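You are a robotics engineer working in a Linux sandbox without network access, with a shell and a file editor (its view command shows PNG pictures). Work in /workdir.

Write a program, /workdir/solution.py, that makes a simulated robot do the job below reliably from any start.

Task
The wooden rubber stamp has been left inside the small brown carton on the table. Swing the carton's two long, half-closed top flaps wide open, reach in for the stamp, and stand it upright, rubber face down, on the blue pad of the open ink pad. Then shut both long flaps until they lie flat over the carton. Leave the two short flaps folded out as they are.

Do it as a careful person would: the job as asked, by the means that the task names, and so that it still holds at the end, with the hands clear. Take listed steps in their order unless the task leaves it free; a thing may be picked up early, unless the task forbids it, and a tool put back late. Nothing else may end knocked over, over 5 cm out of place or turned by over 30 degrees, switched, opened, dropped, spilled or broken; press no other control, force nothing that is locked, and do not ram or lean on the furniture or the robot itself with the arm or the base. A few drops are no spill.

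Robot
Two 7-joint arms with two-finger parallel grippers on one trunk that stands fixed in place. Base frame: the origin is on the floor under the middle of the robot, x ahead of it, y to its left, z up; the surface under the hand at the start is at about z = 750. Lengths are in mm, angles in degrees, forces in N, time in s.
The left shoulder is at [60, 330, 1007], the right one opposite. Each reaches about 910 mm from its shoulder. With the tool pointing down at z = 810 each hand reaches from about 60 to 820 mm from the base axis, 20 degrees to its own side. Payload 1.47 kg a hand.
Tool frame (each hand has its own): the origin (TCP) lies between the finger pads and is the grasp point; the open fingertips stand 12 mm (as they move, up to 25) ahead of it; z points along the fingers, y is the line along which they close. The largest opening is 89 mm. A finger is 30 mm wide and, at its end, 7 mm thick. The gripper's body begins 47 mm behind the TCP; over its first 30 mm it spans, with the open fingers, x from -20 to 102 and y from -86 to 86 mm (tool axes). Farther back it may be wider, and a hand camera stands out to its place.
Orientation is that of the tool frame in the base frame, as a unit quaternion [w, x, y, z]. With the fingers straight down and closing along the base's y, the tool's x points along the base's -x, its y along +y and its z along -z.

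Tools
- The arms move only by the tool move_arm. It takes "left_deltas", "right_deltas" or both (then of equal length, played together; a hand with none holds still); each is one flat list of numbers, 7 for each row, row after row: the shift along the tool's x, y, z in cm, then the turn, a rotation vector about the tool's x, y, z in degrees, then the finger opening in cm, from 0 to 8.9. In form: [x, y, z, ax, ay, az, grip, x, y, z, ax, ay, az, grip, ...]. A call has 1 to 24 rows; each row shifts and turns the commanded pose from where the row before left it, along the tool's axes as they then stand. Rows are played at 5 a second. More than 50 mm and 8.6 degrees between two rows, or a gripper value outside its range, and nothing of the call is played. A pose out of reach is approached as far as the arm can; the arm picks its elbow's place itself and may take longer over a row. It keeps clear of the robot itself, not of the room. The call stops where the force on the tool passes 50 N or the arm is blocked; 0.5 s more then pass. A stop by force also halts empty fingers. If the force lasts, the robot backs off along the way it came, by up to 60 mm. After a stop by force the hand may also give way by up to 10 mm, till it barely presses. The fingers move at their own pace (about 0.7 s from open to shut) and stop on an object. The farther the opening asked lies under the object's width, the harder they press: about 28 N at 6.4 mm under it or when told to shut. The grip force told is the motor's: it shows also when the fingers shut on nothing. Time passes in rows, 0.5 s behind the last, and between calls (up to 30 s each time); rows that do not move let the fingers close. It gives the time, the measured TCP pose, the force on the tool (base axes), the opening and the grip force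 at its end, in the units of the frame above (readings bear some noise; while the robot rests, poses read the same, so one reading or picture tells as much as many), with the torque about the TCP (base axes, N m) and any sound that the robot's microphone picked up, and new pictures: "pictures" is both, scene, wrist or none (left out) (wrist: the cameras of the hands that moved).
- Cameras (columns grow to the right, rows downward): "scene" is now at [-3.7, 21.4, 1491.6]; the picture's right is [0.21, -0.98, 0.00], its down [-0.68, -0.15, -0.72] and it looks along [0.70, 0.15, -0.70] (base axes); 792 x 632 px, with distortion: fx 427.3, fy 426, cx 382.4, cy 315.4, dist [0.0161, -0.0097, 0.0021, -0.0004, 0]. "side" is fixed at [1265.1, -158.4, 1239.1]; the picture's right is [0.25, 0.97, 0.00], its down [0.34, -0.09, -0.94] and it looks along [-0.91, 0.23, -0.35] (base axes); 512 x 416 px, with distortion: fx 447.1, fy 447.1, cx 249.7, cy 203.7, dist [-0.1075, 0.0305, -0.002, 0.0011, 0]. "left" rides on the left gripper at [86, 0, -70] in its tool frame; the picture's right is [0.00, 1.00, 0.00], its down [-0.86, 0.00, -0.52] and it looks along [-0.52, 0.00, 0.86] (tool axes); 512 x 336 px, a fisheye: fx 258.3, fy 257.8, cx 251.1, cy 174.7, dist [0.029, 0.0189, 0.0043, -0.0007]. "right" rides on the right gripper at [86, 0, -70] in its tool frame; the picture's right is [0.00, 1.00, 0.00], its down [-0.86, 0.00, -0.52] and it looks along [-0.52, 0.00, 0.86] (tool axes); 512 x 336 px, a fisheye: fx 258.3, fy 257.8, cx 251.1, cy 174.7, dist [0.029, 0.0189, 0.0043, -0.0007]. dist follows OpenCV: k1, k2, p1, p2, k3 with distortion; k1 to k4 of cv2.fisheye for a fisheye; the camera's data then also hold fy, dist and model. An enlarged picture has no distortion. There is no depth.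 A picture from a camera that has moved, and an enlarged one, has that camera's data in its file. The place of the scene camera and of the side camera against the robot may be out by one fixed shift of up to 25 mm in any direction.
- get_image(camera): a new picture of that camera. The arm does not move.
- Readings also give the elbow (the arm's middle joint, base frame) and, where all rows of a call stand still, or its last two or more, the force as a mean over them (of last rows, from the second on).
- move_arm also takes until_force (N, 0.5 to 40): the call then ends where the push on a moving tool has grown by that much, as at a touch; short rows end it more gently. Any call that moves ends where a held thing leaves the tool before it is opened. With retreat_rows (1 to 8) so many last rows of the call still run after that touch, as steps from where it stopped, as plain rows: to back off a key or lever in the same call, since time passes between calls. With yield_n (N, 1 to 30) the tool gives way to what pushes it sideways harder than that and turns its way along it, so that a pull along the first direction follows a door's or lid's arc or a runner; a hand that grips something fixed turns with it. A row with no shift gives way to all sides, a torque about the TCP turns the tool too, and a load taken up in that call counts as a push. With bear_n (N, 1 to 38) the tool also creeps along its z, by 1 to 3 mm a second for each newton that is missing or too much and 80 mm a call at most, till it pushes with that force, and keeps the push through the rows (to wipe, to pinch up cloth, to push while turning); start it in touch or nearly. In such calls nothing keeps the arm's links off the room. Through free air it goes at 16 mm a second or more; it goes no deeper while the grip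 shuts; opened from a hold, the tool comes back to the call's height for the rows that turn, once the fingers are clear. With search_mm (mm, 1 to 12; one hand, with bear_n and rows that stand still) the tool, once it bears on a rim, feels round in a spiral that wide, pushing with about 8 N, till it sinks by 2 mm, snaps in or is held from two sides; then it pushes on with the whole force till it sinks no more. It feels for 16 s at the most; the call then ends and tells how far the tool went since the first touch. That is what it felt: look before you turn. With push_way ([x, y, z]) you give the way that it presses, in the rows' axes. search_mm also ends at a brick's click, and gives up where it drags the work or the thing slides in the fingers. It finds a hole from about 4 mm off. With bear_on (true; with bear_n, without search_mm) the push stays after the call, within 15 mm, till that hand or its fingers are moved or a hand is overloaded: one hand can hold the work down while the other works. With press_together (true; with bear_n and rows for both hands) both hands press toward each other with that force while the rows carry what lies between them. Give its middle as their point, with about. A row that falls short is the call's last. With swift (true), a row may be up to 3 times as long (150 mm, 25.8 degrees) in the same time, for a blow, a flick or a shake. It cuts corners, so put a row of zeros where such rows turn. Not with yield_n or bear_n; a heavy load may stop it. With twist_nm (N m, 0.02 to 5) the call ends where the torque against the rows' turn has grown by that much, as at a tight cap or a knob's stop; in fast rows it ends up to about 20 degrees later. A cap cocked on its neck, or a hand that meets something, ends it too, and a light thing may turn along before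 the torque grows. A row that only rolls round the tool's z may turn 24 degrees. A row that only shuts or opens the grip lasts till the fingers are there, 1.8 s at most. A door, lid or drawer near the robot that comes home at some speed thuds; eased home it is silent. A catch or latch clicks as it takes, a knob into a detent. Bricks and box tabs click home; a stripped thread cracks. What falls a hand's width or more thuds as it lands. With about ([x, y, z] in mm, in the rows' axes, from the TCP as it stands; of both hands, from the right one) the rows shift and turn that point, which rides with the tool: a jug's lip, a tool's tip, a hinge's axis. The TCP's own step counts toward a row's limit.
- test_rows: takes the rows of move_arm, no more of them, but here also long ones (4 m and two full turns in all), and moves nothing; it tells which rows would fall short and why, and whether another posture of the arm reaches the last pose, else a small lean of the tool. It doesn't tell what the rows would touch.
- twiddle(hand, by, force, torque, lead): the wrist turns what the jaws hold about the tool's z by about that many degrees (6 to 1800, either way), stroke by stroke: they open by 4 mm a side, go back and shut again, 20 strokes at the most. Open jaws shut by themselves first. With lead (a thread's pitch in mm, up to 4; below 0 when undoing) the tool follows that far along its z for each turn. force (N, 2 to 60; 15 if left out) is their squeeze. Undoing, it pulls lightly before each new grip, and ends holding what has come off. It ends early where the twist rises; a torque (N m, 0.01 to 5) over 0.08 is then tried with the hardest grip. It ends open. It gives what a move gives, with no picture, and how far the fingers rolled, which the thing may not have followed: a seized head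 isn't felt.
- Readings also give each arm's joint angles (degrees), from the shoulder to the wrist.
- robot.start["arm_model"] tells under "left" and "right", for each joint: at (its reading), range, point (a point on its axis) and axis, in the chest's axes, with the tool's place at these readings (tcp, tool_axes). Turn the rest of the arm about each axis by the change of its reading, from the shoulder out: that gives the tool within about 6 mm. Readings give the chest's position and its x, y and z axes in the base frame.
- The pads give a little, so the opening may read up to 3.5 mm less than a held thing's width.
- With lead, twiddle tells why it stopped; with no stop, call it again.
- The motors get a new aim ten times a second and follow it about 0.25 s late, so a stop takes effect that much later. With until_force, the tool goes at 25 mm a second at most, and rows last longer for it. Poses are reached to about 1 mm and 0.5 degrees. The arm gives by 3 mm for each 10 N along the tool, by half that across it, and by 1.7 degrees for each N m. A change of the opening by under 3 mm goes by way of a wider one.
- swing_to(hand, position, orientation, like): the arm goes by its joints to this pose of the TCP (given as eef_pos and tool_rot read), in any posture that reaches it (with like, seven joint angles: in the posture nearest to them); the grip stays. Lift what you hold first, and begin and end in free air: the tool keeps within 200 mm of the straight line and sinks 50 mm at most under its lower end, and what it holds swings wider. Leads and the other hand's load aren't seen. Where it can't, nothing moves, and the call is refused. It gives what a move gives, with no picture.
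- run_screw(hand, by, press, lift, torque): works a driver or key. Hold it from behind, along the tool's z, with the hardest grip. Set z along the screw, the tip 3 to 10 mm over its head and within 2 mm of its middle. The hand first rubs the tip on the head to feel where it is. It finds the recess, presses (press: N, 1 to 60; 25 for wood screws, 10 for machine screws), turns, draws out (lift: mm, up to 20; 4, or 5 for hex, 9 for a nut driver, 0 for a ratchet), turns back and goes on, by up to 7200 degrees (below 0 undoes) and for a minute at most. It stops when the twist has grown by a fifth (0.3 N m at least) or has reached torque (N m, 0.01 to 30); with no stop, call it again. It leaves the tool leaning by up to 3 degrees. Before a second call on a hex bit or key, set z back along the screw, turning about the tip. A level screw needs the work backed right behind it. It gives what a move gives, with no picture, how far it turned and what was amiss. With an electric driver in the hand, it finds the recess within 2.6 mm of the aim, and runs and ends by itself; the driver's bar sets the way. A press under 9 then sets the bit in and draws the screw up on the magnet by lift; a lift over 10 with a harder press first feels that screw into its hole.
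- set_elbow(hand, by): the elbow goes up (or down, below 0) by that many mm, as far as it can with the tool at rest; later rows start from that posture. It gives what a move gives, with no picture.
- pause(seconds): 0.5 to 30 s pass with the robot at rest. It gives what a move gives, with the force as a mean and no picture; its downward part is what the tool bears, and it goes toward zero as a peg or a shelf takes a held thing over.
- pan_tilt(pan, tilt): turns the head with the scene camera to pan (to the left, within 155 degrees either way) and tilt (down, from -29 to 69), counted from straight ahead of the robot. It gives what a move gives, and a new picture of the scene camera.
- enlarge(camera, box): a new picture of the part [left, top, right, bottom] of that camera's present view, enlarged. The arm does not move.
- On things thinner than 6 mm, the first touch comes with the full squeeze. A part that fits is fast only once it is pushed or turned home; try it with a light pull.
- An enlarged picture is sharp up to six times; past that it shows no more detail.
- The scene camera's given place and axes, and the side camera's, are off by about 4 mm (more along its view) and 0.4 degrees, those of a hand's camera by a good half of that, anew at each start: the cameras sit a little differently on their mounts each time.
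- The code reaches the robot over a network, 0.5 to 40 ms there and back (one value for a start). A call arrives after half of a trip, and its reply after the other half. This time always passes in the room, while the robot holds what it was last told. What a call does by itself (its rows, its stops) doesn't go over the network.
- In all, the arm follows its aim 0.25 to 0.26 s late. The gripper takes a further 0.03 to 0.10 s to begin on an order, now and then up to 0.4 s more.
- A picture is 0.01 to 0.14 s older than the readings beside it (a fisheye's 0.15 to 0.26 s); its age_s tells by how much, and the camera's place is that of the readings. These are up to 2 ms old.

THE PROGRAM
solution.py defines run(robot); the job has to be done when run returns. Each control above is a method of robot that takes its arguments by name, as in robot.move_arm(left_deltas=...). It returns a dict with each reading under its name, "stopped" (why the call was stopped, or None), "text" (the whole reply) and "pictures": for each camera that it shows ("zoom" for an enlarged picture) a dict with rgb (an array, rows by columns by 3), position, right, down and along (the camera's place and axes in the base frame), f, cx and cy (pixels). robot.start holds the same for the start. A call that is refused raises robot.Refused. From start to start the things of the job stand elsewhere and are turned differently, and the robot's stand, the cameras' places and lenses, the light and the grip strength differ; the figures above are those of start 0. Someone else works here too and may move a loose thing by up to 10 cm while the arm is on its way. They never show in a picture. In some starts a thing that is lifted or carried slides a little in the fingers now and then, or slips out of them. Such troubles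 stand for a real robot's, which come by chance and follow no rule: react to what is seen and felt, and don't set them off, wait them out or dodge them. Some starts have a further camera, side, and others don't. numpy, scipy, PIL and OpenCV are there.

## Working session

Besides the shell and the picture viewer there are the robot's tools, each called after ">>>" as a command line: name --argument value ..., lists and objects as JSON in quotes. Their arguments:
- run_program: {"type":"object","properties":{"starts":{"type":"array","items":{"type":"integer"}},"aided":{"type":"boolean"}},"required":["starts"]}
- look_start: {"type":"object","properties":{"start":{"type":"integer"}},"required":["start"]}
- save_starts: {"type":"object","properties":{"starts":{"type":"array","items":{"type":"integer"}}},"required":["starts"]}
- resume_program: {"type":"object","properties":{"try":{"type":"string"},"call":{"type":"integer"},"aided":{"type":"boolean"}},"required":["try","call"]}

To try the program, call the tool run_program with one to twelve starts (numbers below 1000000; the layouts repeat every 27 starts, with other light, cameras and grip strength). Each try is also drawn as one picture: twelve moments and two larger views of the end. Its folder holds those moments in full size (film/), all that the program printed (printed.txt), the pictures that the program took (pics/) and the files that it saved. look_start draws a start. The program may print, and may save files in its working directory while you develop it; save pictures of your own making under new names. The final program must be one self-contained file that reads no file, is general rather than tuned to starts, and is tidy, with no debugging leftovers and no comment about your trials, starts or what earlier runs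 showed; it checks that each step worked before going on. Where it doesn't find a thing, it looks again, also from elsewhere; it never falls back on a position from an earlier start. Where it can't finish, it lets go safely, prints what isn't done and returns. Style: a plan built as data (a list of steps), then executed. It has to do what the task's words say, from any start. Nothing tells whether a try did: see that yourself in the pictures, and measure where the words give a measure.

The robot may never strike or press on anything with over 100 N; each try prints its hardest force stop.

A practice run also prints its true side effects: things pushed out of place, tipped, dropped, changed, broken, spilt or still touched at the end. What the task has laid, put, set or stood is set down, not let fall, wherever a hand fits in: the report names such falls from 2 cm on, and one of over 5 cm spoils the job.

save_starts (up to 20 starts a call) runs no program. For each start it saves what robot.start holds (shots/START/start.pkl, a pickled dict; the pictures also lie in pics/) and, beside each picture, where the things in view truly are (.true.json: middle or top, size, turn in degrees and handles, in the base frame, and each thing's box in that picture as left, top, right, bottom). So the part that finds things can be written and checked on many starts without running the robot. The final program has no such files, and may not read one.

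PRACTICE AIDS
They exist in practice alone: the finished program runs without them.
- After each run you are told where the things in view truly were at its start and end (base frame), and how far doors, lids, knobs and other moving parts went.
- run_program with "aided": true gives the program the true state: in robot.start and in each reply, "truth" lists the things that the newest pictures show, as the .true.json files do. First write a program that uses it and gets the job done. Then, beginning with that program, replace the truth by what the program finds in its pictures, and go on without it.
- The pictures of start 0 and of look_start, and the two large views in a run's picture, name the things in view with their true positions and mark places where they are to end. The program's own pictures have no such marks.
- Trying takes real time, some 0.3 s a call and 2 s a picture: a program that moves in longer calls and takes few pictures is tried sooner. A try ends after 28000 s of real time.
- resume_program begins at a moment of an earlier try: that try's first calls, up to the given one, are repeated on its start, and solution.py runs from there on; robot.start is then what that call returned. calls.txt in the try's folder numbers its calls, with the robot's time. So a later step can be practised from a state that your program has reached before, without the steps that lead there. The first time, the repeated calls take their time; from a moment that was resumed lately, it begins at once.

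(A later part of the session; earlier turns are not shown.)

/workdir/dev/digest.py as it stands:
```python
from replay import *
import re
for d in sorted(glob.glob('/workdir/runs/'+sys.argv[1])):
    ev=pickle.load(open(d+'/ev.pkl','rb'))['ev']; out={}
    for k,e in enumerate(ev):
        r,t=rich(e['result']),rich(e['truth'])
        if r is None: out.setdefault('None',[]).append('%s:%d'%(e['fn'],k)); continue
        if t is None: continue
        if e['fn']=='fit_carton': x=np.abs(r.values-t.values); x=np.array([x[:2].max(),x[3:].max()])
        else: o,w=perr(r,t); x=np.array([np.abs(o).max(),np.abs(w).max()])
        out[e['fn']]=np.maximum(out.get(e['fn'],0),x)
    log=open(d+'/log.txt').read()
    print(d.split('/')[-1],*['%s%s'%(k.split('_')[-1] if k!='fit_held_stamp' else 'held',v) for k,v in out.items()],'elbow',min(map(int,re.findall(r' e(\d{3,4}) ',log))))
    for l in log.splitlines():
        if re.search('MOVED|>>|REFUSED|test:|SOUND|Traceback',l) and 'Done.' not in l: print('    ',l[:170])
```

>>> run_program --starts '[1090,1091,1092,1093,1094,1097,1098]' --aided true

```text
start 1090: the program ran to its end; ended at 253 s after 155 calls; force stops 0; side effects: none; picture: runs/028_start1090/film.png
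truly, at the start (base frame, mm): small carton front flap middle [500.0, -99.0, 911.0], turned to 42.0 degrees (shut 0.0, open 170.0); small carton back flap middle [500.0, 19.0, 911.0], turned to 42.0 degrees (shut 0.0, open 170.0); rubber stamp middle [500.0, -40.0, 790.0], turned -90.0 degrees; ink pad top [741.0, 229.0, 764.0], turned 126.0 degrees; small carton left flap middle [335.0, -40.0, 880.0], turned to 170.0 degrees (shut 0.0, open 170.0); small carton middle [500.0, -40.0, 815.0], turned 0.0 degrees; top blue notebook cover middle [306.0, 513.0, 912.0], turned to -0.0 degrees (shut 0.0, open 178.0); notebook middle [306.0, 511.0, 909.0], turned -86.0 degrees; notebook middle [303.0, 507.0, 903.0], turned -87.0 degrees; notebook middle [301.0, 500.0, 890.0], turned -86.0 degrees; notebook middle [298.0, 505.0, 896.0], turned -86.0 degrees; notebook middle [301.0, 498.0, 883.0], turned -85.0 degrees; notebook middle [302.0, 495.0, 877.0], turned -85.0 degrees; blue nipper grip middle [304.0, 280.0, 754.0], turned to 22.0 degrees (shut 22.0, open 0.0); notebook middle [303.0, 494.0, 870.0], turned -86.0 degrees; notebook middle [301.0, 490.0, 864.0], turned -86.0 degrees
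truly, at the end (base frame, mm): small carton front flap middle [500.0, -85.0, 882.0], turned to -0.0 degrees (shut 0.0, open 170.0); small carton back flap middle [500.0, 7.0, 882.0], turned to -0.0 degrees (shut 0.0, open 170.0); rubber stamp middle [739.0, 229.0, 800.0], turned -55.0 degrees; ink pad top [742.0, 229.0, 764.0], turned 126.0 degrees; small carton left flap middle [335.0, -39.0, 880.0], turned to 170.0 degrees (shut 0.0, open 170.0); ink pad middle [713.0, 208.0, 758.0], turned 126.0 degrees; small carton right flap middle [664.0, -38.0, 880.0], turned to 170.0 degrees (shut 0.0, open 170.0); duster middle [668.0, 403.0, 754.0]; small carton middle [500.0, -39.0, 815.0], turned 0.0 degrees; wire nippers middle [557.0, -305.0, 754.0], turned 180.0 degrees; scrap tub middle [940.0, 100.0, 779.0], turned -90.0 degrees; red nipper grip middle [554.0, -339.0, 754.0], turned to 22.0 degrees (shut 22.0, open 0.0); paper sheet middle [900.0, 430.0, 750.0]; notebook middle [574.0, 623.0, 948.0], turned -93.0 degrees; top purple notebook cover middle [574.0, 625.0, 951.0], turned to -0.0 degrees (shut 0.0, open 178.0); notebook middle [575.0, 624.0, 935.0], turned -91.0 degrees
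truly, parts that move: small carton front flap turns from 0 (shut) to 170 (open) degrees: 42 at the start, -0 to 167.3 on the way, -0 at the end; small carton back flap turns from 0 (shut) to 170 (open) degrees: 42 at the start, -0 to 166 on the way, -0 at the end; small carton left flap turns from 0 (shut) to 170 (open) degrees: 170 at the start, 170 to 170 on the way, 170 at the end; top blue notebook cover turns from 0 (shut) to 178 (open) degrees: -0 at the start, -0 to -0 on the way, -0 at the end; blue nipper grip turns from 22 (shut) to 0 (open) degrees: 22 at the start, 22 to 22 on the way, 22 at the end; top purple notebook cover turns from 0 (shut) to 178 (open) degrees: -0 at the start, -0 to -0 on the way, -0 at the end; red nipper grip turns from 22 (shut) to 0 (open) degrees: 22 at the start, 22 to 22 on the way, 22 at the end; top pink notebook cover turns from 0 (shut) to 178 (open) degrees: -0 at the start, -0 to -0 on the way, -0 at the end
Done.

start 1091: the program ran to its end; ended at 255 s after 149 calls; force stops 0; side effects: none; picture: runs/028_start1091/film.png
truly, at the start (base frame, mm): small carton front flap middle [600.0, -149.0, 911.0], turned to 42.0 degrees (shut 0.0, open 170.0); small carton back flap middle [600.0, -31.0, 911.0], turned to 42.0 degrees (shut 0.0, open 170.0); rubber stamp middle [600.0, -90.0, 790.0], turned -90.0 degrees; ink pad top [637.0, 339.0, 764.0], turned 57.0 degrees; small carton left flap middle [435.0, -90.0, 880.0], turned to 170.0 degrees (shut 0.0, open 170.0); wire nippers middle [370.0, 235.0, 754.0], turned -94.0 degrees; blue nipper grip middle [404.0, 230.0, 754.0], turned to 22.0 degrees (shut 22.0, open 0.0); top blue notebook cover middle [406.0, 463.0, 912.0], turned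 to -0.0 degrees (shut 0.0, open 178.0); notebook middle [406.0, 461.0, 909.0], turned -86.0 degrees; notebook middle [403.0, 457.0, 903.0], turned -87.0 degrees; notebook middle [398.0, 455.0, 896.0], turned -86.0 degrees; notebook middle [401.0, 450.0, 890.0], turned -86.0 degrees; notebook middle [401.0, 448.0, 883.0], turned -85.0 degrees; notebook middle [402.0, 445.0, 877.0], turned -85.0 degrees; notebook middle [403.0, 444.0, 870.0], turned -86.0 degrees; notebook middle [401.0, 440.0, 864.0], turned -86.0 degrees
truly, at the end (base frame, mm): small carton front flap middle [600.0, -138.0, 882.0], turned to -0.0 degrees (shut 0.0, open 170.0); small carton back flap middle [600.0, -46.0, 882.0], turned to -0.0 degrees (shut 0.0, open 170.0); rubber stamp middle [636.0, 337.0, 800.0], turned -123.0 degrees; ink pad top [638.0, 339.0, 764.0], turned 57.0 degrees; top blue notebook cover middle [406.0, 463.0, 912.0], turned to -0.0 degrees (shut 0.0, open 178.0); notebook middle [406.0, 461.0, 909.0], turned -86.0 degrees; notebook middle [674.0, 573.0, 948.0], turned -93.0 degrees; top purple notebook cover middle [674.0, 575.0, 951.0], turned to -0.0 degrees (shut 0.0, open 178.0); notebook middle [403.0, 457.0, 903.0], turned -87.0 degrees; notebook middle [675.0, 574.0, 935.0], turned -91.0 degrees; notebook middle [401.0, 450.0, 890.0], turned -86.0 degrees; notebook middle [398.0, 455.0, 896.0], turned -86.0 degrees; small carton left flap middle [435.0, -92.0, 880.0], turned to 170.0 degrees (shut 0.0, open 170.0); notebook middle [674.0, 583.0, 942.0], turned 87.0 degrees; notebook middle [677.0, 573.0, 922.0], turned -93.0 degrees; notebook middle [401.0, 448.0, 883.0], turned -85.0 degrees
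truly, parts that move: small carton front flap turns from 0 (shut) to 170 (open) degrees: 42 at the start, -0 to 165.2 on the way, -0 at the end; small carton back flap turns from 0 (shut) to 170 (open) degrees: 42 at the start, -0 to 166.9 on the way, -0 at the end; small carton left flap turns from 0 (shut) to 170 (open) degrees: 170 at the start, 170 to 170 on the way, 170 at the end; blue nipper grip turns from 22 (shut) to 0 (open) degrees: 22 at the start, 22 to 22 on the way, 22 at the end; top blue notebook cover turns from 0 (shut) to 178 (open) degrees: -0 at the start, -0 to -0 on the way, -0 at the end; small carton right flap turns from 0 (shut) to 170 (open) degrees: 170 at the start, 170 to 170 on the way, 170 at the end; red nipper grip turns from 22 (shut) to 0 (open) degrees: 22 at the start, 22 to 22 on the way, 22 at the end; top pink notebook cover turns from 0 (shut) to 178 (open) degrees: -0 at the start, -0 to -0 on the way, -0 at the end
Done.

start 1092: the program ran to its end; ended at 243 s after 148 calls; force stops 0; side effects: none; picture: runs/028_start1092/film.png
truly, at the start (base frame, mm): small carton front flap middle [650.0, -99.0, 911.0], turned to 42.0 degrees (shut 0.0, open 170.0); small carton back flap middle [650.0, 19.0, 911.0], turned to 42.0 degrees (shut 0.0, open 170.0); rubber stamp middle [650.0, -40.0, 790.0], turned -90.0 degrees; ink pad top [581.0, 238.0, 764.0], turned -161.0 degrees; small carton left flap middle [485.0, -40.0, 880.0], turned to 170.0 degrees (shut 0.0, open 170.0); wire nippers middle [420.0, 285.0, 754.0], turned -94.0 degrees; blue nipper grip middle [454.0, 280.0, 754.0], turned to 22.0 degrees (shut 22.0, open 0.0); ink pad middle [593.0, 204.0, 758.0], turned -161.0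 degrees
truly, at the end (base frame, mm): small carton front flap middle [650.0, -84.0, 882.0], turned to -0.0 degrees (shut 0.0, open 170.0); small carton back flap middle [650.0, 8.0, 882.0], turned to -0.0 degrees (shut 0.0, open 170.0); rubber stamp middle [581.0, 239.0, 800.0], turned -160.0 degrees; ink pad top [582.0, 238.0, 764.0], turned -161.0 degrees; small carton left flap middle [485.0, -38.0, 880.0], turned to 170.0 degrees (shut 0.0, open 170.0); ink pad middle [594.0, 204.0, 758.0], turned -161.0 degrees; blue nipper grip middle [454.0, 280.0, 754.0], turned to 22.0 degrees (shut 22.0, open 0.0); notebook middle [456.0, 511.0, 909.0], turned -86.0 degrees; top blue notebook cover middle [456.0, 513.0, 912.0], turned to -0.0 degrees (shut 0.0, open 178.0); notebook middle [453.0, 507.0, 903.0], turned -87.0 degrees; notebook middle [451.0, 500.0, 890.0], turned -86.0 degrees; notebook middle [448.0, 505.0, 896.0], turned -86.0 degrees; notebook middle [451.0, 498.0, 883.0], turned -85.0 degrees; notebook middle [452.0, 495.0, 877.0], turned -85.0 degrees; wire nippers middle [420.0, 285.0, 754.0], turned -94.0 degrees; notebook middle [453.0, 494.0, 870.0], turned -86.0 degrees
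truly, parts that move: small carton front flap turns from 0 (shut) to 170 (open) degrees: 42 at the start, -0 to 165.9 on the way, -0 at the end; small carton back flap turns from 0 (shut) to 170 (open) degrees: 42 at the start, -0 to 166 on the way, -0 at the end; small carton left flap turns from 0 (shut) to 170 (open) degrees: 170 at the start, 170 to 170 on the way, 170 at the end; blue nipper grip turns from 22 (shut) to 0 (open) degrees: 22 at the start, 22 to 22 on the way, 22 at the end; top blue notebook cover turns from 0 (shut) to 178 (open) degrees: -0 at the start, -0 to -0 on the way, -0 at the end; small carton right flap turns from 0 (shut) to 170 (open) degrees: 170 at the start, 170 to 170 on the way, 170 at the end; red nipper grip turns from 22 (shut) to 0 (open) degrees: 22 at the start, 22 to 22 on the way, 22 at the end; top pink notebook cover turns from 0 (shut) to 178 (open) degrees: -0 at the start, -0 to -0 on the way, -0 at the end
Done.

start 1093: the program ran to its end; ended at 244 s after 147 calls; force stops 0; side effects: none; picture: runs/028_start1093/film.png
truly, at the start (base frame, mm): small carton front flap middle [650.0, -149.0, 911.0], turned to 42.0 degrees (shut 0.0, open 170.0); small carton back flap middle [650.0, -31.0, 911.0], turned to 42.0 degrees (shut 0.0, open 170.0); rubber stamp middle [650.0, -90.0, 790.0], turned -90.0 degrees; ink pad top [662.0, 301.0, 764.0], turned 91.0 degrees; small carton left flap middle [485.0, -90.0, 880.0], turned to 170.0 degrees (shut 0.0, open 170.0); wire nippers middle [420.0, 235.0, 754.0], turned -94.0 degrees; top blue notebook cover middle [456.0, 463.0, 912.0], turned to -0.0 degrees (shut 0.0, open 178.0); notebook middle [456.0, 461.0, 909.0], turned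 -86.0 degrees; notebook middle [453.0, 457.0, 903.0], turned -87.0 degrees; blue nipper grip middle [453.0, 230.0, 754.0], turned to 22.0 degrees (shut 22.0, open 0.0); notebook middle [448.0, 455.0, 896.0], turned -86.0 degrees; notebook middle [451.0, 450.0, 890.0], turned -86.0 degrees; notebook middle [451.0, 448.0, 883.0], turned -85.0 degrees; notebook middle [452.0, 445.0, 877.0], turned -85.0 degrees; notebook middle [453.0, 444.0, 870.0], turned -86.0 degrees; notebook middle [450.0, 440.0, 864.0], turned -86.0 degrees
truly, at the end (base frame, mm): small carton front flap middle [650.0, -136.0, 882.0], turned to -0.0 degrees (shut 0.0, open 170.0); small carton back flap middle [650.0, -44.0, 882.0], turned to -0.0 degrees (shut 0.0, open 170.0); rubber stamp middle [662.0, 297.0, 800.0], turned -89.0 degrees; ink pad top [662.0, 301.0, 764.0], turned 91.0 degrees; top blue notebook cover middle [456.0, 463.0, 912.0], turned to -0.0 degrees (shut 0.0, open 178.0); small carton left flap middle [485.0, -88.0, 880.0], turned to 170.0 degrees (shut 0.0, open 170.0); notebook middle [456.0, 461.0, 909.0], turned -86.0 degrees; notebook middle [453.0, 457.0, 903.0], turned -87.0 degrees; notebook middle [451.0, 450.0, 890.0], turned -86.0 degrees; notebook middle [448.0, 455.0, 896.0], turned -86.0 degrees; notebook middle [451.0, 448.0, 883.0], turned -85.0 degrees; notebook middle [452.0, 445.0, 877.0], turned -85.0 degrees; notebook middle [453.0, 444.0, 870.0], turned -86.0 degrees; notebook middle [450.0, 440.0, 864.0], turned -86.0 degrees; ink pad middle [626.0, 300.0, 758.0], turned 91.0 degrees; notebook middle [453.0, 439.0, 857.0], turned -85.0 degrees
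truly, parts that move: small carton front flap turns from 0 (shut) to 170 (open) degrees: 42 at the start, -0 to 165.1 on the way, -0 at the end; small carton back flap turns from 0 (shut) to 170 (open) degrees: 42 at the start, -0 to 165.3 on the way, -0 at the end; small carton left flap turns from 0 (shut) to 170 (open) degrees: 170 at the start, 170 to 170 on the way, 170 at the end; top blue notebook cover turns from 0 (shut) to 178 (open) degrees: -0 at the start, -0 to -0 on the way, -0 at the end; blue nipper grip turns from 22 (shut) to 0 (open) degrees: 22 at the start, 22 to 22 on the way, 22 at the end; small carton right flap turns from 0 (shut) to 170 (open) degrees: 170 at the start, 170 to 170 on the way, 170 at the end; red nipper grip turns from 22 (shut) to 0 (open) degrees: 22 at the start, 22 to 22 on the way, 22 at the end; top pink notebook cover turns from 0 (shut) to 178 (open) degrees: -0 at the start, -0 to -0 on the way, -0 at the end
Done.

start 1094: the program ran to its end; ended at 261 s after 155 calls; force stops 0; side effects: none; picture: runs/028_start1094/film.png
truly, at the start (base frame, mm): small carton front flap middle [650.0, -149.0, 911.0], turned to 42.0 degrees (shut 0.0, open 170.0); small carton back flap middle [650.0, -31.0, 911.0], turned to 42.0 degrees (shut 0.0, open 170.0); rubber stamp middle [650.0, -90.0, 790.0], turned -90.0 degrees; ink pad top [576.0, 206.0, 764.0], turned -23.0 degrees; small carton left flap middle [485.0, -90.0, 880.0], turned to 170.0 degrees (shut 0.0, open 170.0); wire nippers middle [420.0, 235.0, 754.0], turned -94.0 degrees; blue nipper grip middle [454.0, 230.0, 754.0], turned to 22.0 degrees (shut 22.0, open 0.0); top blue notebook cover middle [456.0, 463.0, 912.0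], turned to -0.0 degrees (shut 0.0, open 178.0); notebook middle [456.0, 461.0, 909.0], turned -86.0 degrees; notebook middle [453.0, 457.0, 903.0], turned -87.0 degrees; notebook middle [448.0, 455.0, 896.0], turned -86.0 degrees; notebook middle [451.0, 450.0, 890.0], turned -86.0 degrees; notebook middle [451.0, 448.0, 883.0], turned -85.0 degrees
truly, at the end (base frame, mm): small carton front flap middle [650.0, -136.0, 882.0], turned to -0.0 degrees (shut 0.0, open 170.0); small carton back flap middle [649.0, -44.0, 882.0], turned to -0.0 degrees (shut 0.0, open 170.0); rubber stamp middle [579.0, 208.0, 800.0], turned 161.0 degrees; ink pad top [577.0, 206.0, 764.0], turned -23.0 degrees; small carton left flap middle [485.0, -90.0, 880.0], turned to 170.0 degrees (shut 0.0, open 170.0); ink pad middle [590.0, 239.0, 758.0], turned -23.0 degrees; notebook middle [456.0, 461.0, 909.0], turned -86.0 degrees; top blue notebook cover middle [456.0, 463.0, 912.0], turned to -0.0 degrees (shut 0.0, open 178.0); notebook middle [453.0, 457.0, 903.0], turned -87.0 degrees; notebook middle [451.0, 450.0, 890.0], turned -86.0 degrees; notebook middle [448.0, 455.0, 896.0], turned -86.0 degrees; notebook middle [451.0, 448.0, 883.0], turned -85.0 degrees; notebook middle [452.0, 445.0, 877.0], turned -85.0 degrees; blue nipper grip middle [454.0, 230.0, 754.0], turned to 22.0 degrees (shut 22.0, open 0.0); notebook middle [453.0, 444.0, 870.0], turned -86.0 degrees; notebook middle [451.0, 440.0, 864.0], turned -86.0 degrees
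truly, parts that move: small carton front flap turns from 0 (shut) to 170 (open) degrees: 42 at the start, -0 to 166.2 on the way, -0 at the end; small carton back flap turns from 0 (shut) to 170 (open) degrees: 42 at the start, -0 to 166.1 on the way, -0 at the end; small carton left flap turns from 0 (shut) to 170 (open) degrees: 170 at the start, 170 to 170 on the way, 170 at the end; blue nipper grip turns from 22 (shut) to 0 (open) degrees: 22 at the start, 22 to 22 on the way, 22 at the end; top blue notebook cover turns from 0 (shut) to 178 (open) degrees: -0 at the start, -0 to -0 on the way, -0 at the end; small carton right flap turns from 0 (shut) to 170 (open) degrees: 170 at the start, 170 to 170 on the way, 170 at the end; red nipper grip turns from 22 (shut) to 0 (open) degrees: 22 at the start, 22 to 22 on the way, 22 at the end; top pink notebook cover turns from 0 (shut) to 178 (open) degrees: -0 at the start, -0 to -0 on the way, -0 at the end
Done.

start 1097: the program ran to its end; ended at 243 s after 148 calls; force stops 0; side effects: none; picture: runs/028_start1097/film.png
truly, at the start (base frame, mm): small carton front flap middle [650.0, -149.0, 911.0], turned to 42.0 degrees (shut 0.0, open 170.0); small carton back flap middle [650.0, -31.0, 911.0], turned to 42.0 degrees (shut 0.0, open 170.0); rubber stamp middle [650.0, -90.0, 790.0], turned -90.0 degrees; ink pad top [639.0, 144.0, 764.0], turned 9.0 degrees; small carton left flap middle [485.0, -90.0, 880.0], turned to 170.0 degrees (shut 0.0, open 170.0); wire nippers middle [420.0, 235.0, 754.0], turned -94.0 degrees; blue nipper grip middle [454.0, 230.0, 754.0], turned to 22.0 degrees (shut 22.0, open 0.0); top blue notebook cover middle [456.0, 463.0, 912.0],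 turned to -0.0 degrees (shut 0.0, open 178.0); notebook middle [456.0, 461.0, 909.0], turned -86.0 degrees; notebook middle [453.0, 457.0, 903.0], turned -87.0 degrees; notebook middle [448.0, 455.0, 896.0], turned -86.0 degrees; notebook middle [451.0, 450.0, 890.0], turned -86.0 degrees; notebook middle [451.0, 448.0, 883.0], turned -85.0 degrees; notebook middle [452.0, 445.0, 877.0], turned -85.0 degrees; notebook middle [453.0, 444.0, 870.0], turned -86.0 degrees
truly, at the end (base frame, mm): small carton front flap middle [651.0, -138.0, 882.0], turned to -0.0 degrees (shut 0.0, open 170.0); small carton back flap middle [651.0, -46.0, 882.0], turned to -0.0 degrees (shut 0.0, open 170.0); rubber stamp middle [637.0, 142.0, 800.0], turned -170.0 degrees; ink pad top [639.0, 144.0, 764.0], turned 9.0 degrees; small carton left flap middle [486.0, -92.0, 880.0], turned to 170.0 degrees (shut 0.0, open 170.0); ink pad middle [633.0, 180.0, 758.0], turned 9.0 degrees; blue nipper grip middle [454.0, 230.0, 754.0], turned to 22.0 degrees (shut 22.0, open 0.0); small carton middle [651.0, -92.0, 815.0], turned 0.0 degrees; wire nippers middle [420.0, 235.0, 754.0], turned -94.0 degrees; small carton right flap middle [815.0, -92.0, 880.0], turned to 170.0 degrees (shut 0.0, open 170.0); notebook middle [456.0, 461.0, 909.0], turned -86.0 degrees; top blue notebook cover middle [456.0, 463.0, 912.0], turned to -0.0 degrees (shut 0.0, open 178.0); notebook middle [453.0, 457.0, 903.0], turned -87.0 degrees; notebook middle [451.0, 450.0, 890.0], turned -86.0 degrees; notebook middle [452.0, 445.0, 877.0], turned -85.0 degrees; notebook middle [451.0, 448.0, 883.0], turned -85.0 degrees
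truly, parts that move: small carton front flap turns from 0 (shut) to 170 (open) degrees: 42 at the start, -0 to 166 on the way, -0 at the end; small carton back flap turns from 0 (shut) to 170 (open) degrees: 42 at the start, -0 to 166.7 on the way, -0 at the end; small carton left flap turns from 0 (shut) to 170 (open) degrees: 170 at the start, 170 to 170 on the way, 170 at the end; blue nipper grip turns from 22 (shut) to 0 (open) degrees: 22 at the start, 22 to 22 on the way, 22 at the end; top blue notebook cover turns from 0 (shut) to 178 (open) degrees: -0 at the start, -0 to -0 on the way, -0 at the end; small carton right flap turns from 0 (shut) to 170 (open) degrees: 170 at the start, 170 to 170 on the way, 170 at the end; red nipper grip turns from 22 (shut) to 0 (open) degrees: 22 at the start, 22 to 22 on the way, 22 at the end; top pink notebook cover turns from 0 (shut) to 178 (open) degrees: -0 at the start, -0 to -0 on the way, -0 at the end
Done.

start 1098: the program ran to its end; ended at 244 s after 148 calls; force stops 0; side effects: none; picture: runs/028_start1098/film.png
truly, at the start (base frame, mm): small carton front flap middle [600.0, -199.0, 911.0], turned to 42.0 degrees (shut 0.0, open 170.0); small carton back flap middle [600.0, -81.0, 911.0], turned to 42.0 degrees (shut 0.0, open 170.0); rubber stamp middle [600.0, -140.0, 790.0], turned -90.0 degrees; ink pad top [475.0, 106.0, 764.0], turned -122.0 degrees; small carton left flap middle [435.0, -140.0, 880.0], turned to 170.0 degrees (shut 0.0, open 170.0); ink pad middle [506.0, 87.0, 758.0], turned -122.0 degrees; wire nippers middle [370.0, 185.0, 754.0], turned -94.0 degrees; top blue notebook cover middle [406.0, 413.0, 912.0], turned to -0.0 degrees (shut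 0.0, open 178.0); blue nipper grip middle [404.0, 180.0, 754.0], turned to 22.0 degrees (shut 22.0, open 0.0); notebook middle [406.0, 411.0, 909.0], turned -86.0 degrees; notebook middle [403.0, 407.0, 903.0], turned -87.0 degrees; notebook middle [398.0, 405.0, 896.0], turned -86.0 degrees; notebook middle [401.0, 400.0, 890.0], turned -86.0 degrees; notebook middle [401.0, 398.0, 883.0], turned -85.0 degrees; notebook middle [402.0, 395.0, 877.0], turned -85.0 degrees; notebook middle [403.0, 394.0, 870.0], turned -86.0 degrees
truly, at the end (base frame, mm): small carton front flap middle [600.0, -185.0, 882.0], turned to -0.0 degrees (shut 0.0, open 170.0); small carton back flap middle [600.0, -93.0, 882.0], turned to -0.0 degrees (shut 0.0, open 170.0); rubber stamp middle [473.0, 108.0, 800.0], turned -121.0 degrees; ink pad top [476.0, 106.0, 764.0], turned -122.0 degrees; small carton left flap middle [435.0, -138.0, 880.0], turned to 170.0 degrees (shut 0.0, open 170.0); ink pad middle [506.0, 87.0, 758.0], turned -122.0 degrees; blue nipper grip middle [404.0, 180.0, 754.0], turned to 22.0 degrees (shut 22.0, open 0.0); wire nippers middle [370.0, 185.0, 754.0], turned -94.0 degrees; notebook middle [406.0, 411.0, 909.0], turned -86.0 degrees; notebook middle [403.0, 407.0, 903.0], turned -87.0 degrees; top blue notebook cover middle [406.0, 413.0, 912.0], turned to -0.0 degrees (shut 0.0, open 178.0); notebook middle [401.0, 400.0, 890.0], turned -86.0 degrees; notebook middle [401.0, 398.0, 883.0], turned -85.0 degrees; notebook middle [398.0, 405.0, 896.0], turned -86.0 degrees; notebook middle [402.0, 395.0, 877.0], turned -85.0 degrees; notebook middle [403.0, 394.0, 870.0], turned -86.0 degrees
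truly, parts that move: small carton front flap turns from 0 (shut) to 170 (open) degrees: 42 at the start, -0 to 166.6 on the way, -0 at the end; small carton back flap turns from 0 (shut) to 170 (open) degrees: 42 at the start, -0 to 166 on the way, -0 at the end; small carton left flap turns from 0 (shut) to 170 (open) degrees: 170 at the start, 170 to 170 on the way, 170 at the end; top blue notebook cover turns from 0 (shut) to 178 (open) degrees: -0 at the start, -0 to -0 on the way, -0 at the end; blue nipper grip turns from 22 (shut) to 0 (open) degrees: 22 at the start, 22 to 22 on the way, 22 at the end; small carton right flap turns from 0 (shut) to 170 (open) degrees: 170 at the start, 170 to 170 on the way, 170 at the end; red nipper grip turns from 22 (shut) to 0 (open) degrees: 22 at the start, 22 to 22 on the way, 22 at the end; top pink notebook cover turns from 0 (shut) to 178 (open) degrees: -0 at the start, -0 to -0 on the way, -0 at the end
Done.
```

```bash
cd /workdir; python3 dev/digest.py '028*'
```

```text
028_start1090 carton[2.6 3. ] pad[2.4 0.9] stamp[2.7 0.7] stamp[2.8 0.8] held[5.1 1.9] elbow 1191
028_start1091 carton[4.6 4.9] pad[1.8 0.3] stamp[1.9 0.8] stamp[1.9 0.2] held[1.9 1.4] elbow 1199
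028_start1092 carton[3.3 3. ] pad[2.1 0.5] stamp[0.4 0.5] stamp[0.4 0.9] held[1.2 1.1] elbow 1197
028_start1093 carton[5.3 4.1] pad[4.8 0.4] stamp[3.9 0.2] stamp[3.7 0.5] held[3.1 2.1] elbow 1170
028_start1094 carton[4.1 3. ] pad[2.8 0.4] stamp[2.9 1.1] stamp[2.6 0.4] held[3.5 1.9] elbow 1171
028_start1097 carton[4.9 3.7] pad[2.4 1.1] stamp[2.2 0.6] stamp[1.7 0.6] held[2.4 0.9] elbow 1171
028_start1098 carton[3.  2.1] pad[3.  0.3] stamp[0.9 0.7] stamp[2.3 1.1] held[4.8 0.9] elbow 1172
```

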